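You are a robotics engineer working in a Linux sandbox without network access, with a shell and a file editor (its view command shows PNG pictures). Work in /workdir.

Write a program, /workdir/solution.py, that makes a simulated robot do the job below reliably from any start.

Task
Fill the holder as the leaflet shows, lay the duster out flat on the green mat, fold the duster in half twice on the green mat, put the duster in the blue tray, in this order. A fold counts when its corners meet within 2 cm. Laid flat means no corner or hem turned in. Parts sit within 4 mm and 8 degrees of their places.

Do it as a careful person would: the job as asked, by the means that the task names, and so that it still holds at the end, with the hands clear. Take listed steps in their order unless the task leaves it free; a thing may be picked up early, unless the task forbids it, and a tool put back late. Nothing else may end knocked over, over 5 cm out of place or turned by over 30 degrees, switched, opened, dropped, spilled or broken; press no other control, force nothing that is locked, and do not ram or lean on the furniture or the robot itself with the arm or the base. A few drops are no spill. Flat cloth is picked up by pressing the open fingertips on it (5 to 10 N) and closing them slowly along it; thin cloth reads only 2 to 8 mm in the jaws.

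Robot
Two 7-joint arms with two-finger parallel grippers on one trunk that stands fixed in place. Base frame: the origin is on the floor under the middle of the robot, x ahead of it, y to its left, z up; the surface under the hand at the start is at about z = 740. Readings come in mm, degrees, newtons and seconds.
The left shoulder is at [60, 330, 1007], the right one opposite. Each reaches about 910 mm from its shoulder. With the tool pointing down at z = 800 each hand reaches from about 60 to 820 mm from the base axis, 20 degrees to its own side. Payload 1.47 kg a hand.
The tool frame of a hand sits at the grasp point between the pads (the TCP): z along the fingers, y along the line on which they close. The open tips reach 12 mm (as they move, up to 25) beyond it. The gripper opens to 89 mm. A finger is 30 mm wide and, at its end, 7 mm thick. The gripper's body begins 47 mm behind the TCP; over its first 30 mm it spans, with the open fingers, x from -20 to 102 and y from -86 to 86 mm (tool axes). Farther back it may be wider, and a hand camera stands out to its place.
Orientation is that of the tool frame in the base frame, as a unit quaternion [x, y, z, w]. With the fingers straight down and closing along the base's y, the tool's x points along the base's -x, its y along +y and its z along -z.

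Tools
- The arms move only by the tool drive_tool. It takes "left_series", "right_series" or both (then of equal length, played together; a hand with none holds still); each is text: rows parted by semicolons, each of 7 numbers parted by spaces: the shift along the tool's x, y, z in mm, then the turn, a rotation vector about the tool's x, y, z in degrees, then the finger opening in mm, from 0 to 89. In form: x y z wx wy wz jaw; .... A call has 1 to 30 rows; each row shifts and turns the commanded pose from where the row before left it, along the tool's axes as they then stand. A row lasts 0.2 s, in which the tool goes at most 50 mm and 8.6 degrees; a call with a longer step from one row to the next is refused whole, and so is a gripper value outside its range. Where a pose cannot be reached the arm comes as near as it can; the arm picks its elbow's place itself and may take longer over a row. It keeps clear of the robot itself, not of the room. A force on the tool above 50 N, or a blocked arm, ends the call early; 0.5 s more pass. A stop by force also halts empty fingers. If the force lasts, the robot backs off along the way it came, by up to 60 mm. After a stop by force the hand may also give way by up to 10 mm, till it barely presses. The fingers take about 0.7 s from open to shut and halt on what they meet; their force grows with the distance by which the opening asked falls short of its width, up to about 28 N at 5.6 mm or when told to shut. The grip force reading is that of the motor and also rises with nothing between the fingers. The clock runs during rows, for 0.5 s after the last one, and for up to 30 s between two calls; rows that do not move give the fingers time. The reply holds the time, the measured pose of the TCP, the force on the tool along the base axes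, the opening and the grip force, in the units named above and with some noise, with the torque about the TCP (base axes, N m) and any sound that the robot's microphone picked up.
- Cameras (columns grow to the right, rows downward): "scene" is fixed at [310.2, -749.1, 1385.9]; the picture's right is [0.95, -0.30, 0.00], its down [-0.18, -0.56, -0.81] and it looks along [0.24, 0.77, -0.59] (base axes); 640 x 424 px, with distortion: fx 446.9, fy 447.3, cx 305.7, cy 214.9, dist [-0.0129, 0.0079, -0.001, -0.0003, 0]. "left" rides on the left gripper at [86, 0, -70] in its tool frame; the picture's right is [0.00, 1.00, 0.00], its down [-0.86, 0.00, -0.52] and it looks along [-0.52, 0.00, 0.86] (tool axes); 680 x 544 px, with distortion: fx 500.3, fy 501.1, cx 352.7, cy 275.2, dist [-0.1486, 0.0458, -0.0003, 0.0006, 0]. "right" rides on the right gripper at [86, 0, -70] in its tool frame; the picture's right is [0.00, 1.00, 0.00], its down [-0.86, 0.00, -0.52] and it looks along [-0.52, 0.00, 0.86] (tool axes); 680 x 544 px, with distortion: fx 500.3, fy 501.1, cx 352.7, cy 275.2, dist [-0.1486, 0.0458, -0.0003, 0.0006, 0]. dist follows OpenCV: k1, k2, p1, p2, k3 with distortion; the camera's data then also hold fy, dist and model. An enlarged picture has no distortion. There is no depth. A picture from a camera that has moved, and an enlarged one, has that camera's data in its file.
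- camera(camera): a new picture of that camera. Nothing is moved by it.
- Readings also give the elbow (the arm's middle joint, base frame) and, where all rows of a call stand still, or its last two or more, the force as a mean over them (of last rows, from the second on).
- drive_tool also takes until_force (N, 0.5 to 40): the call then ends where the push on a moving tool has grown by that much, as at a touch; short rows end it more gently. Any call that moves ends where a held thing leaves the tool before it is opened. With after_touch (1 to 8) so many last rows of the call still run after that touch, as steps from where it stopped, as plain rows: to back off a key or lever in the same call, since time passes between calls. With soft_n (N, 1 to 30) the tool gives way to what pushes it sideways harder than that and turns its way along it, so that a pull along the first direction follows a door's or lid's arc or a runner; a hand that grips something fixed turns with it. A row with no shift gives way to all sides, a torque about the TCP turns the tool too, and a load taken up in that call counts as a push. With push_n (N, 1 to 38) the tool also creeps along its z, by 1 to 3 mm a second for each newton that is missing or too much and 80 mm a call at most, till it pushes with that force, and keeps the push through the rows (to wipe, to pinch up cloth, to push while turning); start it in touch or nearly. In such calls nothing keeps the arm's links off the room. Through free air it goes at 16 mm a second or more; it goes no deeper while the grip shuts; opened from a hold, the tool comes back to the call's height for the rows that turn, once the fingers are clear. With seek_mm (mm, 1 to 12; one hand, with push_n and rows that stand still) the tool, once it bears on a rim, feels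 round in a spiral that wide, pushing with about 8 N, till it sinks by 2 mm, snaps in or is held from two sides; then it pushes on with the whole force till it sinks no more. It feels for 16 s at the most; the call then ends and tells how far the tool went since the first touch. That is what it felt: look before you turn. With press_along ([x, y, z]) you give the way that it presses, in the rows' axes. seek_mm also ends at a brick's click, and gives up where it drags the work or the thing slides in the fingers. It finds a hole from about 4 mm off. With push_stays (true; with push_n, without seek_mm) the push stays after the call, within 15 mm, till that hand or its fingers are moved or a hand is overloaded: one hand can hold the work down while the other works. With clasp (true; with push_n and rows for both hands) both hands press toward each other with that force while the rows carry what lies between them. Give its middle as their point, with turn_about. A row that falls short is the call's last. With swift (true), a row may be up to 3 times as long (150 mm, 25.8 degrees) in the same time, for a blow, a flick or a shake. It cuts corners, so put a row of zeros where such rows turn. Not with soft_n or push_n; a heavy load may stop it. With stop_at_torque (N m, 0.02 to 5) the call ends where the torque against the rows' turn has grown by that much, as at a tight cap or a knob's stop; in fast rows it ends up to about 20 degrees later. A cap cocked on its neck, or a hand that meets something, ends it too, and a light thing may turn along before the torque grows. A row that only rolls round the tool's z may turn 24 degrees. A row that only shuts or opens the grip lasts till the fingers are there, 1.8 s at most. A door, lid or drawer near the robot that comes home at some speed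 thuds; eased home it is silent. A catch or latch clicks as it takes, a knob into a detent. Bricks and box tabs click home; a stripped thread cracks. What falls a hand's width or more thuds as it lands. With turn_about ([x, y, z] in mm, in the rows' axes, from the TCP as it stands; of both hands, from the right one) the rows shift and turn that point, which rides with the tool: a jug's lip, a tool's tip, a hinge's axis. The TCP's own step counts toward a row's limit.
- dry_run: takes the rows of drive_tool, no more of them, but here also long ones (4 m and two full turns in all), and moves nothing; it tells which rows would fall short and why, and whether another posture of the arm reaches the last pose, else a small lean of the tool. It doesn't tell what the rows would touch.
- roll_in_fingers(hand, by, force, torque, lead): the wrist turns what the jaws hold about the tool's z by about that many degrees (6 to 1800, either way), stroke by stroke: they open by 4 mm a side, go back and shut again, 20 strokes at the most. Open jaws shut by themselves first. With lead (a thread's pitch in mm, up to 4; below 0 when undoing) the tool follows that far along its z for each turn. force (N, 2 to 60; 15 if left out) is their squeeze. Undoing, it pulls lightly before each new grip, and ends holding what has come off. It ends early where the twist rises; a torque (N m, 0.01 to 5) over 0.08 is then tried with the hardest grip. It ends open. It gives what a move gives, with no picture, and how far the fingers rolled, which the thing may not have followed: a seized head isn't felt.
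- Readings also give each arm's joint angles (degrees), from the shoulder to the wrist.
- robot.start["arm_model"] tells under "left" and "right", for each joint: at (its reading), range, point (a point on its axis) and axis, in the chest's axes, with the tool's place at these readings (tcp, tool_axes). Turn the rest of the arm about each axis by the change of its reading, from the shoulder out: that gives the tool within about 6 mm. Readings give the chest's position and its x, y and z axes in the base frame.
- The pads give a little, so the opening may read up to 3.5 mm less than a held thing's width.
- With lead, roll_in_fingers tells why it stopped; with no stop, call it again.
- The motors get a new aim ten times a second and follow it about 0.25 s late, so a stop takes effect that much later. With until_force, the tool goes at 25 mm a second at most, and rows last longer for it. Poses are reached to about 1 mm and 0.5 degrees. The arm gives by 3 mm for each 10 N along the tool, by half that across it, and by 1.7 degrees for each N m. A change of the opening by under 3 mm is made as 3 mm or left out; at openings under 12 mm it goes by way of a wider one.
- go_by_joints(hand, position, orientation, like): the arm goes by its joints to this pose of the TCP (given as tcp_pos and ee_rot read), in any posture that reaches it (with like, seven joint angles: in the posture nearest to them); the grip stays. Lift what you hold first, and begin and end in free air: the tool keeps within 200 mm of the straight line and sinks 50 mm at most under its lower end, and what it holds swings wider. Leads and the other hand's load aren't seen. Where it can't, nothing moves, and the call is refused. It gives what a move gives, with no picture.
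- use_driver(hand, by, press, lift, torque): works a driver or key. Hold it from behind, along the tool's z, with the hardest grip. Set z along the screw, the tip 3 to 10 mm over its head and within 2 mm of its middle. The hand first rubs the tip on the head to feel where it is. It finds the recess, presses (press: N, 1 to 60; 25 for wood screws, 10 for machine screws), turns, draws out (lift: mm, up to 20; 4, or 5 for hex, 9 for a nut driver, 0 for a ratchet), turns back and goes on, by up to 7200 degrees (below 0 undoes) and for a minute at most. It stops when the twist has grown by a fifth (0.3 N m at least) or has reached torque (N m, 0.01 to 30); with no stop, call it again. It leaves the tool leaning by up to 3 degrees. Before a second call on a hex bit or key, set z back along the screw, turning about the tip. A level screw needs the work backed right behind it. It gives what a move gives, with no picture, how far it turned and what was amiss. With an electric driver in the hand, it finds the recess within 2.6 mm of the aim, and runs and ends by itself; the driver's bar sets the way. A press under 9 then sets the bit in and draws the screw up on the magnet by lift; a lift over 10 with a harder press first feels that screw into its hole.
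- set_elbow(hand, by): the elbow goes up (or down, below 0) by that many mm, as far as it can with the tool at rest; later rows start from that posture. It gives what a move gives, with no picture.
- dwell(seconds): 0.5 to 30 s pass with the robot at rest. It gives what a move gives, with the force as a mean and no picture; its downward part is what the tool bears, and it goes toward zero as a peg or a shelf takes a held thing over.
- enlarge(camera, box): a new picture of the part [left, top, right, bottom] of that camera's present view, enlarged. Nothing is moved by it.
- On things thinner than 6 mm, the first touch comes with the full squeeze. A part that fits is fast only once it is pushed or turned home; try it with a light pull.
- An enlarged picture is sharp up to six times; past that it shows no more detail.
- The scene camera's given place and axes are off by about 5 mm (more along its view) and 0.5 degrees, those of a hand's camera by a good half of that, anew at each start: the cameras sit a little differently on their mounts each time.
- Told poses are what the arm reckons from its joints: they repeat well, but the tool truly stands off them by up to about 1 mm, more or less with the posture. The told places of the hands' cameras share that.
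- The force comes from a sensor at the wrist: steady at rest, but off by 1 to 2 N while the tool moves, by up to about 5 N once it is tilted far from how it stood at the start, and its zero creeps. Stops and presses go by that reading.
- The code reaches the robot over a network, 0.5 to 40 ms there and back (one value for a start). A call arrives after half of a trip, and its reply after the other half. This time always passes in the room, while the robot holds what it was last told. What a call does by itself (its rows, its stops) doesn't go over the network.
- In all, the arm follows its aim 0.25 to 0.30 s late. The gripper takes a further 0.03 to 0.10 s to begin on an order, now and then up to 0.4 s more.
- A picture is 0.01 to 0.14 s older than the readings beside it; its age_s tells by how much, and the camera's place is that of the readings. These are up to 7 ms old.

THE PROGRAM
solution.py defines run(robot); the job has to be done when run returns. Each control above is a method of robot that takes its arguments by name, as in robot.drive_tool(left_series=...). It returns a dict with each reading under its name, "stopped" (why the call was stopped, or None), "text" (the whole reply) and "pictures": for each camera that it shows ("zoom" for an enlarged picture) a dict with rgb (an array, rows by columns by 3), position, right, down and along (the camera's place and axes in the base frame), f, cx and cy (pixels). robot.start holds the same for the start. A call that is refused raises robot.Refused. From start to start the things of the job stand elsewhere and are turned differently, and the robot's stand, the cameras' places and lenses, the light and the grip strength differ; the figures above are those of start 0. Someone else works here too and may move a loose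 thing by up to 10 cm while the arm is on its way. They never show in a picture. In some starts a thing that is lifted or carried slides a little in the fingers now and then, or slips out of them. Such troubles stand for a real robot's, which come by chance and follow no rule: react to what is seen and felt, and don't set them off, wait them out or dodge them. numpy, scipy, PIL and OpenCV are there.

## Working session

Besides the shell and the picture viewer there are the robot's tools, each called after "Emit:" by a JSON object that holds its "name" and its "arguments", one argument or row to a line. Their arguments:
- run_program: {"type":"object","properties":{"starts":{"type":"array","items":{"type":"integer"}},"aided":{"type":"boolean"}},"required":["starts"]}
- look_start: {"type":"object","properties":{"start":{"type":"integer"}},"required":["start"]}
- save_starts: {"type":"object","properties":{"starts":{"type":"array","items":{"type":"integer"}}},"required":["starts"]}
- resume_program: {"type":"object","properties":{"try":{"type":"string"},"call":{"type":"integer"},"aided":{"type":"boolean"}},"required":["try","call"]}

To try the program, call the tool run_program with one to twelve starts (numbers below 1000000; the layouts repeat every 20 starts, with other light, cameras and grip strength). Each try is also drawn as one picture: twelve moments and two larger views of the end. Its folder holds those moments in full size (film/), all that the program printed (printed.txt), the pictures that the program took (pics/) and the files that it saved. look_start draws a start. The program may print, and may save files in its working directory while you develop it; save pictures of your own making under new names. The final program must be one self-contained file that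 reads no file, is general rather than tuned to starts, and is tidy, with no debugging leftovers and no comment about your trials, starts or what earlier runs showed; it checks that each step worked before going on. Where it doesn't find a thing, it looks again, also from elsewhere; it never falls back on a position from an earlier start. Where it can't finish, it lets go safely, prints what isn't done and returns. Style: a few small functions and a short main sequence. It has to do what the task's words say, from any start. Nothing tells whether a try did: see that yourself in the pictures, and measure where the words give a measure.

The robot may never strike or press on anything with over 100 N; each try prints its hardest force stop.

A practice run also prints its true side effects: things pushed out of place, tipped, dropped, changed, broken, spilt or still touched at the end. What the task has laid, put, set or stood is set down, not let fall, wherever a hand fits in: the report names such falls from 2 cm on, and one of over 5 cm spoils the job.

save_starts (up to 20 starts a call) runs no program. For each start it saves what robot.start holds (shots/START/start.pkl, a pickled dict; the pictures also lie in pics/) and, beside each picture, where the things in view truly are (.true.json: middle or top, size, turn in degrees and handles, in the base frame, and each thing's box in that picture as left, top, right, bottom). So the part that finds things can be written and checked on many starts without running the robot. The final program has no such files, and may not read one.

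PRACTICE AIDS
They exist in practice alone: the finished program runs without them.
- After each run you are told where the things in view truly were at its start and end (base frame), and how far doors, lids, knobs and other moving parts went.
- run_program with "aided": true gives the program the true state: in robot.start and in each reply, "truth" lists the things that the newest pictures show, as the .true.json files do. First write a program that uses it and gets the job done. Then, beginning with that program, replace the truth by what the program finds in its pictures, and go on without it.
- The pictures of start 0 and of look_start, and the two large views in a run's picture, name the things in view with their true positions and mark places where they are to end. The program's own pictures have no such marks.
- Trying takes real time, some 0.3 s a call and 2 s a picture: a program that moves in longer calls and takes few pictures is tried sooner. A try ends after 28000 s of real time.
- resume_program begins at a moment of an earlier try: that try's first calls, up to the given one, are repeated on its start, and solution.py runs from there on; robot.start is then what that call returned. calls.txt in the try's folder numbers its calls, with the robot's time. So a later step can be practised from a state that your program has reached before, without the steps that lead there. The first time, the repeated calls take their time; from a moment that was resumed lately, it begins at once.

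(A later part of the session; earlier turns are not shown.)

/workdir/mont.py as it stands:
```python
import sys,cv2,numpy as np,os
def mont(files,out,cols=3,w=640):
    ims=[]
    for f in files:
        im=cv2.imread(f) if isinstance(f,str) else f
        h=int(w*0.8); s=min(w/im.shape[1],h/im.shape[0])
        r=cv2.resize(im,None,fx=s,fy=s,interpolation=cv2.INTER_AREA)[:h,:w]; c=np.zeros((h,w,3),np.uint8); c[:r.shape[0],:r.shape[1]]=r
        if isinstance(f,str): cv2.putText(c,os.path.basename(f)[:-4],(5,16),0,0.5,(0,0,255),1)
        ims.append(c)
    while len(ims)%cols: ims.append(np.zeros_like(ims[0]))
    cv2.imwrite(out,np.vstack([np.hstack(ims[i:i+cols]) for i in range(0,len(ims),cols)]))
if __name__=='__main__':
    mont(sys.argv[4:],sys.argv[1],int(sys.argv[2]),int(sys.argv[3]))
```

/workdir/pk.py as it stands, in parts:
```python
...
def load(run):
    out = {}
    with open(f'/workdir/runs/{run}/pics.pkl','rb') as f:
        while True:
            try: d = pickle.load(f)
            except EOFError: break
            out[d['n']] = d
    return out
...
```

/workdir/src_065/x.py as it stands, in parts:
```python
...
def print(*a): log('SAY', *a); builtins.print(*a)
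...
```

```bash
cd /workdir; for f in m q q_turn r_brush r_trail s y ridge_old; do echo "#### $f"; cat src/$f.py | cut -c1-170 | head -64; done | head -330; ls runs | wc -l
```

```text
#### m
P = dict(inset=45, wide=72, narrow=20, bite=50, hover=2)
def cs(arms, tag, at=None, half=90):
    snap(arms, Dev.at, half); arms.robot.enlarge(camera=Dev.near, box=[90, 100, 610, 473])
    c = np.array(Dev.truth['duster']['own_corners'])
    log('SAY', tag, c.astype(int), length(c - np.roll(c, -1, 0)).astype(int), [arms.opening(h) for h in SIDE])
def leaned(pose, place, lean):
    rotation = Rotation.from_rotvec(np.cross(UP, lean), degrees=True).as_matrix()
    return tip_pose(place, *pose_of(place, rotation @ tool_axes([pose[3], 0, 0]))[3:])
def pinch_doubled(arms, pinches):
    near, far = sorted(pinches, key=lambda hand: pinches[hand].pose[0]); Dev.near = near
    a, b = (at_height(fingertips(pinches[h].pose), CLOTH_Z) for h in (near, far)); line = unit(b - a); Dev.at = (a + b) / 2
    ridge = Pinch(0, leaned(pinches[far].pose, b - (P['inset'] - 20) * line, 0 * UP), P['wide'])
    arms.move({near: shifted(pinches[near].pose, -75 * line + 30 * UP), far: shifted(ridge.pose, 26 * UP)}, jaw=P['wide'], settle=2)
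    arms.move({far: shifted(ridge.pose, -22 * UP)}, speed=25, until_force=3)
    rub_fingers(arms, {far: ridge}, P['narrow'])
    cs(arms, 'ridge')
    arms.shift([far], 40 * UP, speed=80, jaw=P['narrow'] + 4)
    arms.move({h: shifted(p.pose, 35 * UP) for h, p in pinches.items()}, jaw=P['bite'], settle=1)
    cs(arms, 'left')
    arms.move({h: shifted(p.pose, -16 * UP) for h, p in pinches.items()}, speed=25, until_force=3)
    arms.drive({hand: [[0] * 6 + [arms.jaws[hand]]] * 4 for hand in pinches}, push_n=3)
    arms.shift(SIDE, (P['hover'] + 1) * UP)
    cs(arms, 'down')
    slide_fingers(arms, dict.fromkeys(SIDE, 0 * UP))
    cs(arms, 'shut')
    arms.shift(SIDE, 18 * UP, speed=60)
    return True
def run(robot):
    arms, table = resumed(robot)
    try:
        cloth = look_at_cloth(arms, table)
        fold(arms, table, cloth, FOLDS[1]); cloth = see(arms, table)
    except Exception:
        import traceback; log(traceback.format_exc()[-600:])
    log('DONE')
#### q
def state(arms, tag, half=60, hand=None):
    c = np.mean([fingertips(arms.pose(h)) for h in ([hand] if hand else SIDE)], axis=0)
    snap(arms, c - min(50, c[2] - 760) * UP, half)
    d = np.array(Dev.truth['duster']['own_corners'])
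    log('SAY', tag, (d - c).round().astype(int), [arms.opening(h) for h in SIDE])
def tilted(poses, angle):
    middle = np.mean([fingertips(pose) for pose in poses.values()], axis=0)
    rotation = Rotation.from_euler("x", angle, degrees=True).as_matrix()
    return {hand: pose_of(middle + rotation @ (pose[:3] - middle), rotation @ tool_axes(pose)) for hand, pose in poses.items()}
_sw = swing_abreast
def swing_abreast(arms, middle, turn, tip=0):
    arms.shift(SIDE, 190 * UP, speed=100); state(arms, 'hang', 150)
    lifted = poses_of(arms, SIDE)
    for angle in (25, 0, -18, 0):
        arms.move(tilted(lifted, angle), settle=2); state(arms, 'tilt%d' % angle, 150)
    arms.move({h: [tilted(lifted, a)[h] for a in (13, -9, 6, -3, 0)] for h in SIDE}, settle=2); state(arms, 'annealed', 150)
    arms.move({h: [shifted(lifted[h], [0, a, 0]) for a in (45, -45, 45, -40, 35, -30, 25, -20, 10, 0)] for h in SIDE}, speed=245, settle=4); state(arms, 'shaken', 150)
    start = np.mean([fingertips(pose) for pose in lifted.values()], axis=0)
    way = [carried(lifted, start + share * (middle - start), share * turn, share * tip) for share in np.linspace(0, 1, 7)]
    arms.move({hand: [poses[hand] for poses in way] for hand in SIDE}, speed=140, settle=1)
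def run(robot):
    arms, table = resumed(robot)
    try:
        cloth = look_at_cloth(arms, table)
        TUNE['over'] = 36
        fold(arms, table, cloth, FOLDS[0]); cloth = see(arms, table)
        f = cloth.frame; hand = 'right'
        for share, inset, lean in ((0.5, 20, 20), (0.2, 20, 20), (0.8, 20, 20), (0.35, 0, 0), (0.65, 0, 0)):
            p = Pinch(0, tip_pose(f[1] + share * (f[2] - f[1]) + [inset, 0, 0], 180, -lean, 0), 36)
            approach(arms, {hand: p}, 20); pinch_once(arms, {hand: p})
            arms.robot.enlarge(camera=hand, box=[130, 200, 570, 543]); log('SAY', share, arms.opening(hand), true_cloth().astype(int))
            arms.shift([hand], -24 * UP, speed=25, until_force=3); rub_fingers(arms, {hand: p}, 42); arms.shift([hand], 30 * UP)
    except Exception:
        import traceback; log(traceback.format_exc()[-600:])
    log('DONE')
#### q_turn
P = dict(d=30, out=6, roll1=0, peak=85, z=9, brush=30, bz=2, press=6.5, depth=24)
def cs(arms, tag, at=None, half=70):
    c = np.mean([fingertips(arms.pose(h)) for h in SIDE], axis=0) if at is None else at
    snap(arms, c, half)
    log('SAY', tag, np.array(Dev.truth['duster']['own_corners']).astype(int), [arms.opening(h) for h in SIDE])
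def rolled(pose, axis, angle, place):
    R = Rotation.from_rotvec(axis * angle, degrees=True).as_matrix()
    return tip_pose(place, *pose_of(place, R @ tool_axes(pose))[3:])
def turn_over(arms, table, cloth):
    FL, NL, NR, FR = cloth.frame
    u, line = unit(NL + FL - NR - FR), unit(FR - NR)
    wf, wn = unit(u - line), unit(u + line)
    bite = P['d'] + P['out']
    goals = [FL - P['d'] * wn, NL - P['depth'] * wf - 15 * wn]
    obstacles, plans = table.obstacles(), []
    for far, near in permutations(SIDE):
      for f1, f2 in product((0, 180), repeat=2):
        pinches = {far: Pinch(0, tip_pose(FR + (P['d'] - bite / 2) * wf, bearing(wn) + f1, 0, 0), bite, bite / 2 * wf),
                   near: Pinch(0, tip_pose(NR + (P['depth'] - 15) * wn, bearing(wn) + f2, 0, 0), 2 * P['depth'] + 12)}
        g = {h: shifted(p.pose, p.drift) for h, p in pinches.items()}
        gap = clearance(g['left'], 32, gripper_points(g['right'], 32))
        paths = {}
        for h, goal in zip((far, near), goals):
            s = fingertips(g[h])
            paths[h] = [rolled(g[h], np.cross(UP, line), 14 if h == far else -12, s + k * (goal - s) + up * UP) for k, up in ((0.12, 0.45 * P['peak']), (0.4, P['peak']), 
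        cost = sum(max(strain(h, p) + crowding(p, bite, obstacles) for p in [g[h], *paths[h]]) + turn_cost(h, [g[h], *paths[h]]) for h in SIDE)
        plans.append((cost + 100 * (f1 + 180 - f2 > 0) * 0 + 1000 * (tool_axes(g[far])[0, 0] < 0) + 1000 * (tool_axes(g[near])[0, 0] > 0), pinches, paths, gap))
    cost, pinches, paths, gap = cheapest(plans)
    log('SAY', 'cost', [int(p[0]) for p in plans], [int(p[3]) for p in plans])
    far, near = pinches
    if not approach(arms, {far: pinches[far]}, 30): return
    pinch_once(arms, {far: pinches[far]})
    arms.move({far: rolled(arms.pose(far), np.cross(UP, line), 30, fingertips(arms.pose(far)) - 16 * UP)})
    arms.jaws[near] = pinches[near].bite
    over = shifted(pinches[near].pose, 16 * UP)
    if not arms.move({near: [*way_out(near, shifted(over, [-25, 0, 0]))[::-1], over]}): return
    pinch_once(arms, {near: pinches[near]})
    cs(arms, 'pinched')
    arms.move({h: p[:2] for h, p in paths.items()}, speed=90)
    cs(arms, 'mid', half=110)
    arms.move({h: p[2:] for h, p in paths.items()}, speed=90)
    cs(arms, 'end')
    arms.grip(SIDE, 20, steps=3)
    cs(arms, 'opened')
    arms.shift(SIDE, u * P['brush'] + P['bz'] * UP, speed=50)
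    cs(arms, 'brushed')
    withdraw(arms, SIDE)
def run(robot):
    arms, table = resumed(robot)
    try:
        cloth = look_at_cloth(arms, table)
        turn_over(arms, table, cloth); Dev.last = 'fold'; log('ACT', 'fold_second', None); cloth = see(arms, table)
    except Exception:
        import traceback; log(traceback.format_exc()[-600:])
    log('DONE')
#### r_brush
SD = -1
RNG = np.random.default_rng()
P = dict(d=30, out=6, peak=85, z=9, brush=30, bz=2, depth=26, tip=0, short=(67, 54), pat=1)
def cs(arms, tag, at=None, half=70):
    c = np.mean([fingertips(arms.pose(h)) for h in SIDE], axis=0) if at is None else at
    snap(arms, c, half)
    log('SAY', tag, np.array(Dev.truth['duster']['own_corners']).astype(int), [arms.opening(h) for h in SIDE])
def leaned(pose, place, lean):
    rotation = Rotation.from_rotvec(np.cross(UP, lean), degrees=True).as_matrix()
    return tip_pose(place, *pose_of(place, rotation @ tool_axes(pose))[3:])
def plan_turn(table, cloth, side, near):
    far, obstacles = other(near), table.obstacles()
    starts, ends = (cloth.frame[[2, 3]], cloth.frame[[1, 0]])[::side]
    onward, line = unit((ends - starts).sum(axis=0)), unit(starts[1] - starts[0])
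    slant, inward, bite = unit(onward + line), unit(onward - line), P['d'] + P['out']
    pinches = {near: Pinch(0, tip_pose(starts[0] + (P['depth'] - 15) * slant, bearing(slant), 0, 0), 2 * P['depth'] + 12),
               far: Pinch(0, tip_pose(starts[1] + (P['d'] - bite / 2) * inward, bearing(slant) + 180, 0, 0), bite, bite / 2 * inward)}
    goals = ends - np.outer(P['short'], onward) - np.outer([-2, 21], unit(ends[1] - ends[0]))
    cost, paths = 0, {}
    for (hand, pinch), goal, lean in zip(pinches.items(), goals, (-12, 14)):
        start = fingertips(pinch.pose) + pinch.drift
        paths[hand] = [leaned(pinch.pose, start + k * (goal - start) + up * UP, lean * line + P['tip'] * k * onward)
                       for k, up in ((0.12, 0.45 * P['peak']), (0.45, P['peak']), (0.65, P['peak']), (0.92, 0.45 * P['peak']), (1, P['z']))]
        cost += max(strain(hand, p) + crowding(p, w, obstacles) for p, w in [(pinch.pose, pinch.bite)] + [(p, 20) for p in paths[hand]])
        cost += turn_cost(hand, [pinch.pose, *paths[hand]])
    gap = min(arm_gap(far, b, a) for a, b in (starts, goals))
    log('SAY', side, near, cost, gap, min(clearance(a, 20, gripper_points(b, 20)) for a, b in zip(*paths.values())))
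    return cost + max(0, 120 - gap) / 2 - 20 * side, pinches, paths, onward, line
def turn_over(arms, table, cloth):
    cost, pinches, paths, onward, line = cheapest(plan_turn(table, cloth, *how) for how in product(P['sides'], SIDE))
    near, far = pinches
    over = shifted(pinches[near].pose, 16 * UP)
    if not approach(arms, {near: pinches[near]._replace(pose=shifted(over, -70 * line))}, 10): return
    if not arms.move({far: [*way_out(far, pinches[far].pose)[::-1], shifted(pinches[far].pose, 30 * UP)]}, jaw=pinches[far].bite): return
    pinch_once(arms, {far: pinches[far]})
    arms.move({far: leaned(arms.pose(far), fingertips(arms.pose(far)) - 16 * UP, 30 * line)})
    if not arms.move({near: over}): return
    pinch_once(arms, {near: pinches[near]})
    cs(arms, 'pinched')
    arms.move(paths, speed=90)
    cs(arms, 'end')
    arms.grip(SIDE, 20, steps=3)
    cs(arms, 'opened')
    arms.shift(SIDE, onward * P['brush'] + P['bz'] * UP, speed=50)
    cs(arms, 'brushed')
    arms.shift(SIDE, -20 * UP, speed=25, until_force=3)
    for h in SIDE: arms.press_down(h, 8, 3)
    cs(arms, 'pressed')
    withdraw(arms, SIDE)
def run(robot):
    arms, table = resumed(robot)
    P['brush'] = 55; P['sides'] = [SD]; log('SAY', str(P['tip']), str(P['sides']))
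    try:
        cloth = look_at_cloth(arms, table)
        turn_over(arms, table, cloth); Dev.last = 'fold'; log('ACT', 'fold_second', None); cloth = see(arms, table)
    except Exception:
        import traceback; log(traceback.format_exc()[-600:])
    log('DONE')
#### r_trail
P = dict(depth=24, lean=24, H=130)
def cs(arms, tag, at=None, half=70):
    c = np.mean([fingertips(arms.pose(h)) for h in SIDE], axis=0) if at is None else at
    snap(arms, c - min(half * 0.6, c[2] - 760) * UP, half)
    log('SAY', tag, c.round().astype(int), (np.array(Dev.truth['duster']['own_corners']) - c).round().astype(int), [arms.opening(h) for h in SIDE], int(length(span(arms))
def leaned(pose, toward, angle):
    rotation = Rotation.from_rotvec(np.cross(UP, toward) * angle, degrees=True).as_matrix()
    return tip_pose(at_height(fingertips(pose), CLOTH_Z), *pose_of(UP, rotation @ tool_axes(pose))[3:])
def plan_turn(table, cloth, near, goal):
    far, obstacles = other(near), table.obstacles()
    tips = dict(zip((near, far), cloth.frame[[2, 3] if near == 'left' else [1, 0]]))
    line = unit(tips['left'] - tips['right']); along = np.cross(line, UP)
    turn = wrap(-bearing(along))
    pinches, holds = {}, {}
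    for hand in tips:
        inward = unit(along - SIDE[hand] * line)
        pinches[hand] = Pinch(0, tip_pose(tips[hand] + (P['depth'] - 15) * inward, bearing(inward) + 180, 0, 0), 2 * P['depth'] + 12)
        holds[hand] = leaned(pinches[hand].pose, SIDE[hand] * line, P['lean'])
    aside = leaned(pinches[far].pose, SIDE[far] * line, 40)
    poses = {near: [pinches[near].pose, holds[near]], far: [pinches[far].pose, aside]}
    ends = carried(holds, goal, turn)
    cost = sum(max(strain(h, p) + crowding(p, w, obstacles) for p, w in zip(poses[h] + [ends[h]], (60, 0, 30))) + turn_cost(h, [holds[h], ends[h]]) for h in SIDE)
    log('SAY', near, cost, clearance(aside, 0, gripper_points(pinches[near].pose, 60)), clearance(holds['left'], 30, gripper_points(holds['right'], 30)))
    return cost, pinches, aside, holds, turn
def turn_under(arms, table, cloth):
    place = np.array([table.mat.centre[0] - 78, laying_place(table, DUSTER / 2)[1], CLOTH_Z])
    goal = place - [DUSTER / 4 - 6, 0, 0]
    cost, pinches, aside, holds, turn = cheapest(plan_turn(table, cloth, near, goal) for near in SIDE)
    near, far = pinches
    if not approach(arms, {far: pinches[far]}, 30): return
    pinch_once(arms, {far: pinches[far]}); peek(arms, far)
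    arms.move({far: aside})
    arms.jaws[near] = pinches[near].bite
    over = shifted(pinches[near].pose, 16 * UP)
    if not arms.move({near: [*way_out(near, shifted(over, [-40, 0, 0]))[::-1], over]}): return
    pinch_once(arms, {near: pinches[near]}); peek(arms, near)
    arms.move({h: shifted(p, 20 * UP) for h, p in holds.items()})
    cs(arms, 'pinched')
    table.duster, brink, tip = place, goal[0] - table.near_edge(), 0
    swing_abreast(arms, goal + [-brink - 45, 0, DUSTER + 25], turn, tip)
    cs(arms, 'hang', half=200)
    def go(*way):
        way = [carried(holds, goal + [x, 0, z], turn) for x, z in way]
        arms.move({h: [p[h] for p in way] for h in SIDE}, speed=90, settle=1)
    go((-brink - 45, DUSTER - 50), (-brink, DUSTER - 50), (60, 190), (180, P['H']))
    cs(arms, 'trailed', half=160); [arms.robot.enlarge(camera=h, box=[0, 0, 679, 543]) for h in SIDE]
    go((100, 85))
    cs(arms, 'back', half=110); [arms.robot.enlarge(camera=h, box=[0, 0, 679, 543]) for h in SIDE]
    own = np.array(Dev.truth['duster']['own_corners']); low = own[np.argsort(own[:, 2])[:2]].mean(axis=0)
    goal[:2] = (low + [6, -SIDE[near] * (6 + length(span(arms)) / 2), 0])[:2]
    go((30, 35), (0, 4))
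    cs(arms, 'end')
    arms.grip(SIDE, 40, steps=4)
    cs(arms, 'opened')
    arms.move(parted(poses_of(arms, SIDE, 25), 20), speed=50)
    withdraw(arms, SIDE)
def run(robot):
    arms, table = resumed(robot)
    try:
        cloth = look_at_cloth(arms, table)
        turn_under(arms, table, cloth); Dev.last = 'fold'; log('ACT', 'fold_second', None); cloth = see(arms, table)
    except Exception:
        import traceback; log(traceback.format_exc()[-600:])
    log('DONE')
#### s
P = dict(inset=60, bite=48, side=-1)
def pull(arms, table, cloth, shift, press=2.5):
    c, u, v, q = stack(cloth)
    place = at_height(own()[Dev.order[3]], CLOTH_Z) - 28 * u - 28 * v
    cost, pose, hand = cheapest((*easy_pose(hand, place, bearing(shift) + flip, table.obstacles(), LEANS, 0), hand) for hand, flip in product(SIDE, (90, -90)))
    pin = {hand: Pinch(cost, pose, 0)}
    approach(arms, pin, 20); touch_down(arms, pin); arms.press_down(hand, press, 3)
    arms.shift([hand], shift, speed=20, push_n=press)
    arms.shift([hand], 40 * UP)
def run(robot):
    arms, table = resumed(robot)
    try:
        Dev.inner = np.array([1, 0, 0, 1], bool)
        cloth = see(arms, table); cloth = cloth._replace(frame=exact_frame(arms, table, cloth))
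        hems, crease = hem_spots(cloth)[[5, 7]]; line = unit(crease - hems); down = P['side'] * np.cross(UP, line)
        mark_halves(down, True); pairs('start')
        hand = 'right'
        pinch = Pinch(0, tip_pose(crease - P['inset'] * line, bearing(line) + 180, 0, 0), P['bite'], down * P['bite'] / 2)
        approach(arms, {hand: pinch}, 20); pinch_once(arms, {hand: pinch}); pairs('w%.1f' % arms.opening(hand)); peek(arms, hand)
        start = arms.pose(hand)
        arms.move({hand: [shifted(start, 135 * UP), shifted(start, 135 * UP - 200 * down)]}, speed=100, settle=2); snap(arms, fingertips(arms.pose(hand)) - 60 * UP, 110)
        arms.move({hand: [shifted(start, 70 * UP - 70 * down)]}, speed=90); snap(arms, fingertips(arms.pose(hand)) - 50 * UP, 110)
        arms.move({hand: [shifted(start, 15 * UP + 0 * down), shifted(start, -8 * UP + 40 * down)]}, speed=90); snap(arms, fingertips(arms.pose(hand)) - 50 * down, 110)
        tip_over(arms, [hand], down); Dev.last = 'fold'; cloth = see(arms, table)
        c, u, v, q = stack(cloth, -down)
        for press in (2.5, 1.5):
            d = q[:3].mean(axis=0) - q[3]
            pull(arms, table, cloth, d[0] * u + d[1] * v, press); Dev.last = 'fold'; cloth = see(arms, table); c, u, v, q = stack(cloth)
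    except Exception:
        import traceback; log(traceback.format_exc()[-600:])
    log('DONE')
#### y
def run(robot):
    arms, table = resumed(robot)
    try:
        cloth = look_at_cloth(arms, table)
        for how in FOLDS[0 if openness(cloth) > .7 else 1:]:
            fold(arms, table, cloth, how); cloth = see(arms, table)
    except Exception:
        import traceback; log(traceback.format_exc()[-600:])
    log('DONE')
def state(arms, tag, half=90):
    c = np.mean([fingertips(arms.pose(h)) for h in SIDE], axis=0)
    snap(arms, c - min(50, c[2] - 760) * UP, half)
    d = np.array(Dev.truth['duster']['own_corners'])
    log('SAY', tag, (d - c).round().astype(int), [arms.opening(h) for h in SIDE])
_sw = swing_abreast
def swing_abreast(arms, middle, *a):
    if length(span(arms)) > 170: return _sw(arms, middle, *a)
    arms.shift(SIDE, 130 * UP, speed=100); state(arms, 'hang')
    lifted = poses_of(arms, SIDE); turn, tip = a
    start = np.mean([fingertips(pose) for pose in lifted.values()], axis=0)
    way = [carried(lifted, start + share * (middle - start), share * turn, share * tip) for share in np.linspace(0, 1, 7)]
    arms.move({hand: [poses[hand] for poses in way] for hand in SIDE}, speed=140, settle=1)
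_to = tip_over
def tip_over(arms, *a):
    _to(arms, *a)
_po = pinch_once
def pinch_once(arms, pinches, *a):
    h = next(iter(pinches)); near = len(pinches) == 1 and holding(arms, [other(h)])
    if near: state(arms, 'before', 70)
    _po(arms, pinches, *a)
    if near: state(arms, 'after', 70)
#### ridge_old
def raise_ridge(arms, table, cloth):
    """Push up a ridge across the middle of a halved duster, near enough to the fold for both layers to follow."""
    hems, crease = hem_spots(cloth)[FOLDS[1].spots]
    place, obstacles = crease + TUNE['inset'] * unit(hems - crease), table.obstacles()
    cost, pose, hand = cheapest((*easy_pose(hand, place, bearing(crease - hems) + flip, obstacles, LEANS, TUNE['wide']), hand)
                                for hand, flip in product(SIDE, (0, 180)))
    pinches = {hand: Pinch(cost, pose, TUNE['wide'])}
    if approach(arms, pinches, 30):
        touch_down(arms, pinches)
        rub_fingers(arms, pinches, 20)
        arms.shift([hand], 40 * UP, speed=80, jaw=24)


150
```

```bash
cd /workdir; cat s2.sh z2.sh; grep -h "STACK" runs/069_*/log.txt | cut -c1-120 | head -70; python3 - <<E
import json,glob
f=sorted(glob.glob('shots/0/pics/*.true.json'))[0]
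for t in json.load(open(f)):
    if 'duster' in str(t.get('name')): print(t)
E
```

```text
#!/bin/bash
cd /workdir; python3 sm.py $1 -q | sed -E 's/ own\[.*//; s/ #[0-9]+ p/ p/; s/!SAY Not done \(dev time.*/T/' | tr '\n' ' ' | sed -E 's/== /\n/g; s/pokes ([0-9]+) seats ([0-9]+) ups ([0-9]+) stops ([0-9]+) notes [0-9]+; end/H\1,\2,\3,\4/g; s/ f\[[^]]*\]//g; s/>fold_first/\n  F1/g; s/>fold_second/\n  F2/g; s/>put_away/\n  PUT/g; s/(\]\]) [0-9]+ p[0-9]+ d\[[^]]*\] e\[[^]]*\] GAP ?[0-9]* ?\[\[[^>s]*\]\]/\1/g; s/>//g; s/GAP [0-9]+ \[\[[^ ]*\]\]//g; s/!SAY //g; s/Traceback.*dev time/T/'
#!/bin/bash
cd /workdir; rm -f v/a.jpg; fs=""
for d in $(ls -d runs/* | tail -${4:-2}); do python3 sm.py $(basename $d) | grep -vE "SAY -?1 (left|right)"; fs="$fs $(ls $d/pics/*zoom.png | tail -${1:-5})"; done
python3 mont.py v/a.jpg ${2:-5} ${3:-300} $fs; date
1135 495.6 #237 SAY STACK u [-14,7,5,2] v [1,-8,-4,-2] z [0,5,5,4] gap 23/24 top 21
1241 542.6 #260 SAY STACK u [-16,-5,-6,-13] v [-10,-20,-15,-8] z [2,21,23,8] gap 15/24 top 31
1316 570.0 #281 SAY STACK u [-18,-6,-6,-22] v [-6,-16,-13,-14] z [2,19,22,10] gap 16/24 top 29
2555 978.8 #453 SAY STACK u [-33,1,-20,-25] v [-7,-27,-31,-24] z [6,10,5,13] gap 40/43 top 28
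2776 1082.9 #511 SAY STACK u [-28,-1,-24,-36] v [-2,-31,-4,-5] z [0,10,4,3] gap 44/48 top 24
1066 472.3 #235 SAY STACK u [-35,-6,-30,-30] v [-3,-26,-24,-24] z [5,11,12,19] gap 37/40 top 22
2989 1196.8 #570 SAY STACK u [-57,-38,-7,-46] v [-32,-36,-44,-8] z [0,0,0,0] gap 52/58 top 22
 907 357.9 #180 SAY STACK u [-30,-5,-28,-26] v [-11,-24,-5,-3] z [0,0,1,8] gap 30/32 top 19
1014 392.5 #202 SAY STACK u [-22,-3,-35,-36] v [-10,-20,-3,0] z [2,7,5,10] gap 38/41 top 22
1902 732.2 #359 SAY STACK u [-18,-6,-3,-19] v [-18,-25,-5,-2] z [1,0,0,2] gap 26/26 top 20
2023 766.0 #381 SAY STACK u [-13,-2,-1,-26] v [0,-8,4,4] z [5,3,10,6] gap 27/27 top 41
3097 1180.8 #577 SAY STACK u [-24,-6,-5,-21] v [-1,-10,-13,-6] z [0,5,5,10] gap 23/24 top 29
3190 1215.0 #599 SAY STACK u [-16,-5,-4,-14] v [4,-3,-4,-3] z [2,11,12,18] gap 15/18 top 24
1375 610.9 #307 SAY STACK u [-14,-3,-1,-6] v [-3,-10,-10,-4] z [1,3,3,6] gap 15/15 top 15
2548 1023.3 #495 SAY STACK u [-18,-4,-1,-16] v [-3,-9,-15,-5] z [5,2,5,5] gap 21/21 top 26
2646 1059.9 #517 SAY STACK u [-10,-7,-4,-26] v [-7,-8,-14,1] z [7,9,10,3] gap 26/28 top 28
1015 428.5 #221 SAY STACK u [-38,-28,-2,-28] v [-12,-13,-14,-2] z [0,1,0,14] gap 36/36 top 19
2417 1047.7 #516 SAY STACK u [-19,-4,-1,-16] v [-1,-10,-13,-11] z [2,4,5,23] gap 22/24 top 28
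1167 480.1 #227 SAY STACK u [-27,-23,4,-29] v [-14,-17,-8,-5] z [1,2,0,8] gap 34/35 top 21
1866 738.0 #338 SAY STACK u [-12,5,5,-8] v [-10,-19,-14,-6] z [1,3,3,0] gap 19/20 top 24
1968 770.5 #358 SAY STACK u [-9,-4,-5,-27] v [-19,-24,-23,-13] z [6,9,9,2] gap 26/28 top 24
1064 434.9 #202 SAY STACK u [-15,-2,1,-13] v [-4,-16,-11,-5] z [0,0,5,9] gap 17/18 top 23
2369 933.9 #427 SAY STACK u [-13,-2,-1,-19] v [-6,-18,-12,-7] z [4,6,11,8] gap 21/21 top 23
 975 404.2 #205 SAY STACK u [-10,-5,-2,-14] v [-12,-13,-15,-4] z [0,2,2,12] gap 16/19 top 23
2153 873.5 #414 SAY STACK u [-32,-4,-28,-32] v [-1,-13,-10,-7] z [0,1,10,14] gap 30/31 top 21
2286 913.7 #435 SAY STACK u [-31,-6,-33,-49] v [-8,-29,-28,-25] z [24,14,34,21] gap 43/44 top 35
2363 943.5 #456 SAY STACK u [-23,-13,-31,-63] v [-1,-14,-14,-12] z [2,27,19,14] gap 50/52 top 29
1656 722.1 #355 SAY STACK u [-18,1,-3,-12] v [-10,-15,-18,-6] z [0,7,12,8] gap 19/21 top 26
1759 755.9 #377 SAY STACK u [-20,-10,-14,-36] v [-31,-37,-41,-6] z [2,25,29,3] gap 42/51 top 32
1834 784.3 #398 SAY STACK u [-18,-10,-13,-37] v [-32,-39,-44,-4] z [2,26,30,2] gap 46/55 top 31
3017 1216.8 #593 SAY STACK u [-12,-4,2,0] v [-7,-11,-7,-1] z [0,0,3,1] gap 14/14 top 20
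3075 1252.4 #613 SAY STACK u [-13,-5,1,-2] v [-4,-8,-4,1] z [0,0,4,2] gap 14/15 top 18Traceback (most recent call last):
  File "<stdin>", line 4, in <module>
AttributeError: 'str' object has no attribute 'get'
```

```bash
cd /workdir; python3 - <<E
import json,glob,pickle
f=sorted(glob.glob('shots/0/pics/*.true.json'))[0]
d=json.load(open(f))
print(d.keys())
for t in d['things']:
    if 'duster' in str(t.get('name')): print(t)
import pk
E
cat pk.py | head -30; ls runs | tail -30; grep -l "gap 15/15\|gap 17/18\|gap 21/21" runs/069_*/log.txt; ls runs/069_start148/pics | head -50
```

```text
dict_keys(['time_s', 'things'])
{'name': 'duster', 'centre': [469.0, 250.0, 759.0], 'corners': [[364.0, 202.0, 741.0], [453.0, 179.0, 751.0], [576.0, 292.0, 756.0], [402.0, 295.0, 748.0]], 'top_z': 811.0, 'own_corners': [[576.0, 292.0, 756.0], [538.0, 220.0, 758.0], [364.0, 202.0, 741.0], [465.0, 319.0, 741.0]], 'lies_open': 0.24, 'box': [129, -26, 370, 173]}
import pickle, cv2, numpy as np, sys
def load(run):
    out = {}
    with open(f'/workdir/runs/{run}/pics.pkl','rb') as f:
        while True:
            try: d = pickle.load(f)
            except EOFError: break
            out[d['n']] = d
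    return out
def rgb(d): return cv2.imdecode(d['shot']['rgb'], 1)[:, :, ::-1].copy()
def pic(d):
    import solution as S
    shot = dict(d['shot']); shot['rgb'] = rgb(d)
    p = S.Picture(shot, d['white'], d['pose'], d['jaw']); p.n = d['n']; p.raw = shot['rgb']; p.truth = d['truth']; p.pose = d['pose']; p.jaw = d['jaw']
    return p
def sheet(ims, cols, width, out):
    ims = [cv2.resize(i, (width, int(width * i.shape[0] / i.shape[1])), interpolation=cv2.INTER_AREA) for i in ims]
    h = max(i.shape[0] for i in ims)
    ims = [np.pad(i, ((0, h - i.shape[0]), (0, 0), (0, 0))) for i in ims]
    while len(ims) % cols: ims.append(np.zeros_like(ims[0]))
    cv2.imwrite(out, np.vstack([np.hstack(ims[k:k + cols]) for k in range(0, len(ims), cols)])[:, :, ::-1])
if __name__ == '__main__':
    cols, width = int(sys.argv[1]), int(sys.argv[2]); ims = []
    for a in sys.argv[3:]:
        if 'start' in a: D = load(a); tag = a; continue
        lo, _, hi = a.partition('-')
        for n in range(int(lo), int(hi or lo) + 1):
            if n not in D: continue
            im = rgb(D[n]); cv2.putText(im, f'{tag[9:]} p{n}', (5, 30), 0, 1, (255, 0, 0), 2); ims.append(im)
    sheet(ims, cols, width, '/workdir/v/a.jpg')
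051_start123
052_start123
053_start123
054_start123
055_start123
056_start123
057_start123
058_start123
059_start123
060_start123
061_start123
062_start123
063_start123
064_start123
065_start123
066_start123
067_start123
068_start123
069_start140
069_start141
069_start142
069_start143
069_start144
069_start146
069_start147
069_start149
069_start152
069_start153
069_start156
069_start159
runs/069_start146/log.txt
runs/069_start153/log.txtls: cannot access 'runs/069_start148/pics': No such file or directory
```

```bash
cd /workdir; ls runs/069_start146/pics/*zoom.png | xargs -n1 basename | tr '\n' ' '; grep -n "SAY\|>>" runs/069_start146/log.txt | cut -c1-120 | tail -42 | head -30; python3 mont.py v/a.jpg 4 400 $(ls runs/069_start146/pics/*zoom.png | head -8)
```

```text
304_zoom.png 323_zoom.png 334_zoom.png 344_zoom.png 352_zoom.png 354_zoom.png 358_zoom.png 375_zoom.png 503_zoom.png 522_zoom.png 532_zoom.png 542_zoom.png 550_zoom.png 552_zoom.png 555_zoom.png 573_zoom.png 575_zoom.png 578_zoom.png 537:1088 505.6 #261 >> fold
576:1188 548.5 #280 SAY pinch (8 65 48 34 0)
577:1188 548.5 #280 >> fold
583:1199 557.7 #284 SAY pinch s [0,0] [3,-3] 278
592:1226 570.8 #290 SAY pinch r [0,0] [3,-3] 252
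606:1250 581.4 #296 SAY pinch r 3.60
608:1291 592.2 #297 SAY pinch l 5.00
611:1298 593.3 #299 SAY pinch g [2,-2] [3,-3] 214
628:1375 610.9 #307 SAY STACK u [-14,-3,-1,-6] v [-3,-10,-10,-4] z [1,3,3,6] gap 15/15 top 15
631:1384 615.2 #312 >> put_away
659:1475 646.7 #329 SAY pinch in 45 [-2,30]
675:1493 658.2 #337 >> spread
677:1493 658.2 #337 >> spread
679:1494 658.2 #337 >> drag_out
683:1494 658.2 #337 >> drag_out
685:1494 658.2 #337 >> drag_out
709:1571 693.2 #351 >> spread
711:1571 693.2 #351 >> spread
713:1572 693.2 #351 >> drag_out
717:1572 693.2 #351 >> drag_out
719:1573 693.2 #351 >> drag_out
743:1647 723.9 #365 >> spread
745:1647 723.9 #365 >> spread
747:1648 723.9 #365 >> drag_out
778:1797 768.5 #382 >> spread
822:1947 816.1 #403 >> spread
824:1948 816.1 #403 >> spread
861:2085 855.2 #418 >> spread
910:2206 899.7 #439 >> wipe
932:2245 915.2 #449 >> fold
```

View /workdir/v/a.jpg

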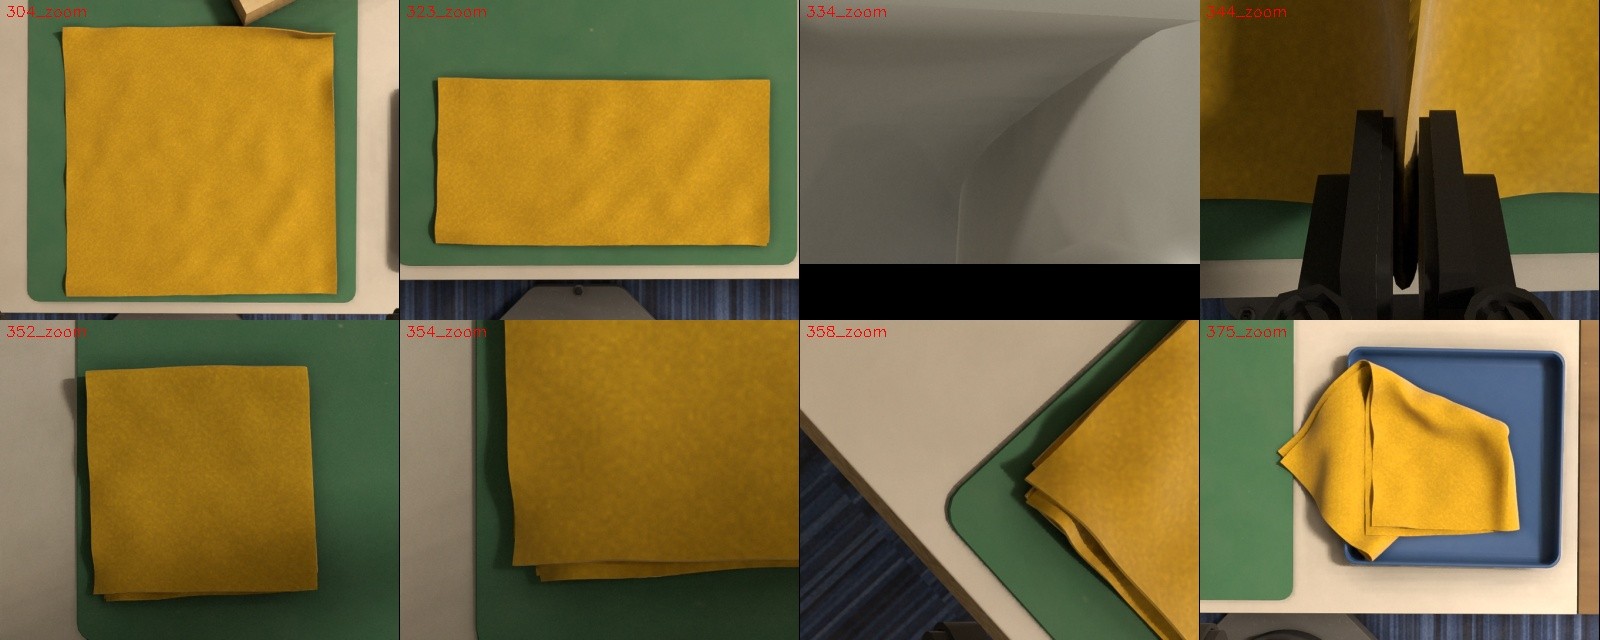

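```bash
cd /workdir; for d in src_021 src_027 src_044; do echo "### $d"; sed -n '/folding the duster/,$p' $d/5_cloth.py | grep -vE '^\s*$' | cut -c1-150 | sed -n '1,/^def plan_tow/p' | head -60; done | head -150; cat log.txt | tail -5
```

```text
### src_021
# ---------------------------------------------------------------- folding the duster and putting it away
TUNE = dict(jaw1=36, jaw2=64, jaw3=66, shift1=0, shift2=0)
def plan_lift(hand, point, across, goal, onward, jaw, obstacles, tip=0):
    """The cost, grasp and end pose of the best way to pinch a ridge and bring it to a goal, turning across to onward."""
    plans = []
    for flip in (-90, 90):
        tilts = [(lean, np.sign(flip) * tip) for lean, _ in LEANS]
        taking, grasp = easy_pose(hand, point, bearing(across) + flip, obstacles, tilts, jaw)
        putting, end = easy_pose(hand, goal, bearing(onward) + flip, obstacles, [(grasp[4], 0)])
        plans.append((taking + putting + abs(grasp[4]) + turn_cost(hand, [grasp, end]), hand, grasp, end))
    return min(plans, key=lambda plan: plan[0])
def lift_and_lay(arms, plans, jaw, hanging, onward, inward=0 * UP):
    """Pinch a ridge, lift it till the rest hangs free, and trail it down; tell whether it was held all the way."""
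    grasps = {hand: grasp for _, hand, grasp, _ in plans}
    if not pinch(arms, grasps, dict.fromkeys(grasps, inward), 25, jaw):
        release(arms, grasps)
        return False
    paths = {hand: [shifted(grasp, UP * (hanging + 25) + inward * hanging / 2),
                    shifted(end, UP * (hanging + 25) - onward * (hanging + 60)),
                    shifted(end, UP * 25 - onward * 40), end] for _, hand, grasp, end in plans}
    carry_down(arms, paths, 80)
    held = holds_cloth(arms, grasps)
    release(arms, grasps, onward, 30, 6)
    return held
def fold_first(arms, table, cloth):
    """Lift the duster by both ends of its middle line and lay it down halved."""
    middles, obstacles = (cloth.frame + edges_of(cloth.frame) / 2)[[0, 2]], table.obstacles()
    line, jaw = middles[0] - middles[1], TUNE["jaw1"]
    across, half = unit(np.cross(line, UP)), length(edges_of(cloth.frame))[[0, 2]].mean() / 2
    goal = laying_place(table) + [half / 2 - jaw / 2, 0, 3]
    plans = [plan_lift(hand, middle - side * 16 * unit(line) + TUNE["shift1"] * across, across,
                       goal + [0, side * (length(line) / 2 - 16), 0], heading(0), jaw, obstacles)
             for (hand, side), middle in zip(SIDE.items(), middles)]
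    return max(plan[0] for plan in plans) < 170 and lift_and_lay(arms, plans, jaw, half - jaw / 2, heading(0))
def fold_second(arms, table, cloth):
    """Lift the halved duster by its middle and lay it down quartered, with the fold to the right."""
    edges, obstacles = edges_of(cloth.frame), table.obstacles()
    long, jaw, onward = (edges[1] - edges[3]) / 2, TUNE["jaw2"], heading(-90)
    goal = laying_place(table) + onward * (length(long) / 4 - jaw / 2) + 7 * UP
    plan = min((plan_lift(hand, cloth.frame.mean(axis=0) + TUNE["shift2"] * unit(long), unit(long), goal, onward, jaw, obstacles)
                for hand in SIDE), key=lambda plan: plan[0])
    return plan[0] < 170 and lift_and_lay(arms, [plan], jaw, (length(long) - jaw) / 2, onward)
def put_away(arms, table, cloth):
    """Lift the folded duster by its fold and trail it over the rim into the tray."""
    middles, obstacles = cloth.frame + edges_of(cloth.frame) / 2, table.obstacles()
    outward, size, jaw = np.cross(unit(edges_of(cloth.frame)[2]), UP), length(middles[2] - middles[0]), TUNE["jaw3"]
    hanging, onward = size - jaw + 10, heading((table.tray.yaw + 45) % 90 - 135)
    goal = at_height(table.tray.centre, CLOTH_Z + 9) + onward * (hanging - size / 2 + 5)
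    plan = min((plan_lift(hand, middles[2] - outward * (jaw / 2 - 10), outward, goal, onward, jaw, obstacles, 6)
                for hand in SIDE), key=lambda plan: plan[0])
    table.duster = table.tray.centre
    return plan[0] < 170 and lift_and_lay(arms, [plan], jaw, hanging, onward, -outward)
### src_027
# ---------------------------------------------------------------- folding the duster and putting it away
TUNE = dict(jaw1=38, jaw2=64, jaw3=66, shift2=0, goes=8)
def plan_lift(hand, point, across, goal, onward, bite, obstacles, tip=0):
    """The pinch and the end pose of the best way to take a ridge to a goal, turning across to onward."""
    plans = []
    for flip in (-90, 90):
        tilts = [(lean, np.sign(flip) * tip) for lean, _ in LEANS]
        taking, grasp = easy_pose(hand, point, bearing(across) + flip, obstacles, tilts, bite)
        putting, end = easy_pose(hand, goal, bearing(onward) + flip, obstacles, [(grasp[4], 0)])
        cost = taking + putting + abs(grasp[4]) + turn_cost(hand, [grasp, end])
        plans.append((Pinch(cost, grasp, bite, -across * 0.47 * bite * (tip > 0)), end))
    return min(plans, key=lambda plan: plan[0].cost)
def better_hand(plans):
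    hand = min(plans, key=lambda hand: plans[hand][0].cost)
    return {hand: plans[hand]}
def tip_over(arms, hands, onward):
    """Open the leading finger, so that the pinched ridge lies down onward, and withdraw."""
    rows = {}
    for hand in hands:
        step = onward * (30 - arms.opening(hand)) / 8 @ tool_axes(arms.pose(hand))
        rows[hand] = [[*step, 0, 0, 0, width] for width in np.linspace(arms.opening(hand), 30, 5)[1:]]
    arms.drive(rows)
    arms.shift(hands, onward * 6, speed=50, jaw=30)
    withdraw(arms, hands)
def lift_and_lay(arms, plans, hanging, onward, brink, dip):
    """Pinch a ridge, lift it till the rest hangs free, let that dip behind an edge and drag it over the edge.
    The edge lies a distance, brink, before the end of the way; no corner comes down tip first and gets tucked under.
    """
    pinches = {hand: pinch for hand, (pinch, _) in plans.items()}
    if max(pinch.cost for pinch in pinches.values()) < 170 and approach(arms, pinches, 30) and take_cloth(arms, pinches):
        way = ((brink + 45, hanging + 25), (brink + 45, hanging - dip), (brink, hanging - dip), (40, 25), (0, 0))
        paths = {hand: [shifted(pinch.pose, UP * (hanging + 25) + unit(pinch.drift) * hanging / 2)]
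                 + [shifted(end, UP * up - onward * back) for back, up in way] for hand, (pinch, end) in plans.items()}
        if not arms.move(paths, speed=90) and holding(arms, plans):
            arms.move({hand: path[-1] for hand, path in paths.items()}, speed=90)
        tip_over(arms, plans, onward)
def fold_first(arms, table, cloth):
    """Lift the duster by both ends of its middle line and lay it down halved."""
    middles, obstacles = hem_spots(cloth)[[4, 6]], table.obstacles()
    line, bite = middles[0] - middles[1], TUNE["jaw1"]
    table.duster = laying_place(table, (DUSTER / 2, DUSTER))
    goal = table.duster + [DUSTER / 4 - bite / 2, 0, 3]
    plans = {hand: plan_lift(hand, middle - side * 16 * unit(line), unit(np.cross(line, UP)),
                             goal + [0, side * (length(line) / 2 - 16), 0], heading(0), bite, obstacles)
             for (hand, side), middle in zip(SIDE.items(), middles)}
    lift_and_lay(arms, plans, (DUSTER - bite) / 2, heading(0), goal[0] - table.near_edge(), 40)
def fold_second(arms, table, cloth):
    """Lift the halved duster by its middle and lay it down quartered, with the fold at the far side."""
    edges, obstacles = edges_of(cloth.frame), table.obstacles()
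    long, bite = unit(edges[1] - edges[3]), TUNE["jaw2"]
    middle = cloth.frame.mean(axis=0) + TUNE["shift2"] * heading(0)
    table.duster = laying_place(table, (DUSTER / 2, DUSTER / 2))
    goal = table.duster + [DUSTER / 4 - bite / 2, 0, 7]
    plans = {hand: plan_lift(hand, middle, long, goal, heading(0), bite, obstacles) for hand in SIDE}
    lift_and_lay(arms, better_hand(plans), (DUSTER - bite) / 2, heading(0), goal[0] - table.near_edge(), 40)
def put_away(arms, table, cloth):
    """Lift the folded duster by its fold and drag it over the rim into the tray."""
    obstacles, outward, bite = table.obstacles(), np.cross(unit(edges_of(cloth.frame)[3]), UP), TUNE["jaw3"]
    hanging, onward = DUSTER / 2 - bite + 10, heading((table.tray.yaw + 45) % 90 - 45)
    ahead = hanging - DUSTER / 4 + 15
### src_044
# ---------------------------------------------------------------- folding the duster and putting it away
TUNE = dict(goes=20, wipe=0)
# A fold is gripped at two hem spots, an inset from the hem; bias leaves its upper half longer, for the bend.
Fold = namedtuple("Fold", "spots inset bite bias thickness")
FOLDS = (Fold([4, 6], [-16, 16], 38, 0, 3), Fold([5, 7], [-20, 20], 36, 0, 9))
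def plan_fold(table, ends, how, goal):
    """The cost, the grasps at both ends of a line, the turn that brings them abreast, and their tip before the table."""
    obstacles, plans = table.obstacles(), [(np.inf, {}, 0, 0)]
    brink = np.array([table.near_edge() - 45, goal[1], 830])
    for order, flips in product((ends, ends[::-1]), product((0, 180), repeat=2)):
        line = bearing(order[0] - order[1])
        turn = wrap(90 - line)
        for lean in range(0, 31, 3) if abs(turn) < 125 else ():
            grasps = {hand: tip_pose(place + how.bias * heading(line - 90), line + flip, side * (lean if flip else -lean), 0)
                      for (hand, side), place, flip in zip(SIDE.items(), order, flips)}
            if clearance(grasps["left"], how.bite, gripper_points(grasps["right"], how.bite)) < 13:
                continue
            for tip in (0, 15, 30):
                stages = [grasps, carried(grasps, brink, turn, tip), carried(grasps, goal, turn)]
                cost = sum(max(strain(hand, stage[hand]) + crowding(stage[hand], how.bite, obstacles) for stage in stages)
                           + turn_cost(hand, [stage[hand] for stage in stages]) for hand in SIDE)
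                plans.append((cost + lean + tip / 2, grasps, turn, tip))
    return cheapest(plans)
def tip_over(arms, hands, onward):
    """Open the leading finger, so that the pinched ridge lies down onward, and withdraw."""
    rows = {}
    for hand in hands:
        step = onward * (32 - arms.opening(hand)) / 8 @ tool_axes(arms.pose(hand))
        rows[hand] = [[*step, 0, 0, 0, width] for width in np.linspace(arms.opening(hand), 32, 5)[1:]]
    arms.drive(rows)
    arms.shift(hands, onward * 6 + 8 * UP, speed=50, jaw=32)
    withdraw(arms, hands)
def fold(arms, table, cloth, how):
    """Lift the duster by both ends of its middle line, and lay it down halved, with the fold at the far side.
    It hangs in front of the table first and is dragged in over the edge, so that no corner gets tucked under.
  22   0.0 #0 fit_flat (pic1 pic2 pic3 pic4) wood ([760.0,-69.0,768.0] 452 (232 58)) ((-92 17.80) (-47 11.80) (56 14.80) (97 8.80) (3 22.80)) -> (([760.6,-73.2,768.0] 451.80 (232 58)) 0.48)
  22   0.0 #0 see_holder (pic1 pic2 pic3 pic4) -> True
  27   0.0 #0 fit_flat (pic1 pic2 pic3 pic4) wood ([577.0,-63.0,768.0] 80 (232 58)) ((-92 17.80) (-47 11.80) (56 14.80) (97 8.80) (3 22.80)) -> (([577.6,-63.8,767.0] 78.36 (232 58)) 0.72)
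  27   0.0 #0 fit_flat (pic1 pic2 pic3 pic4) wood ([577.0,-63.0,768.0] 260 (232 58)) ((-92 17.80) (-47 11.80) (56 14.80) (97 8.80) (3 22.80)) -> (([578.4,-58.5,767.6] 258.37 (232 58)) 0.50)
  27   0.0 #0 see_holder (pic1 pic2 pic3 pic4) -> True
```

```bash
cd /workdir; sed -n '/^def plan_tow/,$p' src/old_5_corner_tow.txt; grep -n crossing src/old_5_corner_tow.txt; sed -n '/^def plan_tow/,$p' src_044/5_cloth.py; cat sub.py
```

```text
def plan_tow(table, cloth, hand, flip):
    """The cost, the hand, its grasp on the corner where the folds cross, the path into the tray and the way that it ends."""
    obstacles, corner = table.obstacles(), cloth.frame[np.argmin(length(cloth.frame - table.crossing))]
    outward = unit(corner - cloth.centre)
    onward = max(heading(table.tray.yaw + np.arange(45, 360, 90)), key=lambda way: way @ (table.tray.centre - cloth.centre + 150 * outward))
    goal = at_height(table.tray.centre, CLOTH_Z + 9) + onward * (length(corner - cloth.centre) - 32)
    grasp = tip_pose(corner - 13 * outward, bearing(outward) + flip, 0, 0)
    turn, place, path = wrap(bearing(onward) - bearing(outward)), corner - 34 * outward + 28 * UP, []
    for share in (0.33, 0.66, 0.9):
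        place = place + abs(turn) / 4.5 * heading(bearing(outward) + (share - 0.16) * turn)
        path.append(tip_pose(place, grasp[3] + share * turn, 0, 0))
    path += [tip_pose(goal + up * UP - back * onward, grasp[3] + turn, 0, 0) for back, up in ((200, 38), (130, 38), (25, 15), (0, 0))]
    cost = max(strain(hand, pose) + crowding(pose, BITE, obstacles[obstacles[:, 2] > HOLDER_Z - 4]) for pose in path)
    cost += strain(hand, grasp) + crowding(grasp, 42, obstacles) + turn_cost(hand, [grasp, *path])
    return cost, hand, Pinch(cost, grasp, 42, -21 * outward), path, onward


def put_away(arms, table, cloth):
    """Take the folded duster by the corner where all its layers join, and tow it into the tray."""
    if not look_at_tray(arms, table):
        raise Unfinished("the blue tray was not found")
    cost, hand, nip, path, onward = cheapest(plan_tow(table, cloth, *how) for how in product(SIDE, (-90, 90)))
    if cost < 150 and approach(arms, {hand: nip}, 30):
        pinch_once(arms, {hand: nip})
        if holding(arms, [hand]):
            arms.move({hand: path}, speed=70)
            table.crossing = fingertips(arms.pose(hand))
            table.duster = table.crossing - 60 * onward
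        tip_over(arms, [hand], onward)
        look_at_tray(arms, table)


680:        table.crossing = fingertips(arms.pose(max(SIDE, key=lambda hand: grasps[hand][0])))
687:    obstacles, corner = table.obstacles(), cloth.frame[np.argmin(length(cloth.frame - table.crossing))]
711:            table.crossing = fingertips(arms.pose(hand))
712:            table.duster = table.crossing - 60 * onward
def plan_tow(table, cloth, hand, flip):
    """The cost, the hand, its grasp on the duster's far edge, the path into the tray and the way that it ends."""
    obstacles, edge = table.obstacles(), hem_spots(cloth)[7]
    outward = np.cross(unit(edges_of(cloth.frame)[3]), UP)
    onward = max(heading(table.tray.yaw + np.arange(0, 360, 90)), key=lambda way: way @ (table.tray.centre - table.mat.centre))
    goal = at_height(table.tray.centre, CLOTH_Z + 9) + onward * (DUSTER / 4 - 13)
    grasp = tip_pose(edge - 8 * outward, bearing(outward) + flip, 0, 0)
    turn, place, path = wrap(bearing(onward) - bearing(outward)), edge - 19 * outward + 28 * UP, []
    for share in (0.33, 0.66, 0.9):
        place = place + 20 * heading(bearing(outward) + (share - 0.16) * turn)
        path.append(tip_pose(place, grasp[3] + share * turn, 0, 0))
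    path += [tip_pose(goal + up * UP - back * onward, grasp[3] + turn, 0, 0) for back, up in ((165, 35), (95, 35), (25, 15), (0, 0))]
    cost = max(strain(hand, pose) + crowding(pose, BITE, obstacles[obstacles[:, 2] > HOLDER_Z - 4]) for pose in path)
    cost += strain(hand, grasp) + crowding(grasp, BITE, obstacles) + turn_cost(hand, [grasp, *path])
    return cost, hand, Pinch(cost, grasp, BITE, -11 * outward), path, onward


def put_away(arms, table, cloth, level):
    """Take the folded duster by its fold, with the fingertips at a level over the mat, and tow it into the tray."""
    if not look_at_tray(arms, table):
        raise Unfinished("the blue tray was not found")
    cost, hand, nip, path, onward = cheapest(plan_tow(table, cloth, *how) for how in product(SIDE, (-90, 90)))
    if cost < 150 and approach(arms, {hand: nip}, 25):
        arms.move({hand: shifted(nip.pose, (MAT_Z + level - CLOTH_Z) * UP)}, speed=25, until_force=2)
        slide_fingers(arms, {hand: nip.drift})
        arms.shift([hand], 18 * UP, speed=60)
        if holding(arms, [hand]):
            arms.move({hand: path}, speed=70)
            table.duster = fingertips(arms.pose(hand)) - 45 * onward
        tip_over(arms, [hand], onward)
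        look_at_tray(arms, table)


import re
class F:
    def __init__(s, p): s.p = '/workdir/src/' + p; s.s = open(s.p).read()
    def sub(s, name, new):
        m = re.search(r'^(def|class) %s[(:].*?(?=^\S|\Z)' % name, s.s, re.S | re.M); assert m, name
        s.s = s.s[:m.start()] + (new.strip('\n') + '\n\n\n' if new.strip() else '') + s.s[m.end():]; s.save()
    def rep(s, a, b):
        assert s.s.count(a) == 1, (s.s.count(a), a); s.s = s.s.replace(a, b); s.save()
    def save(s): open(s.p, 'w').write(s.s)
```

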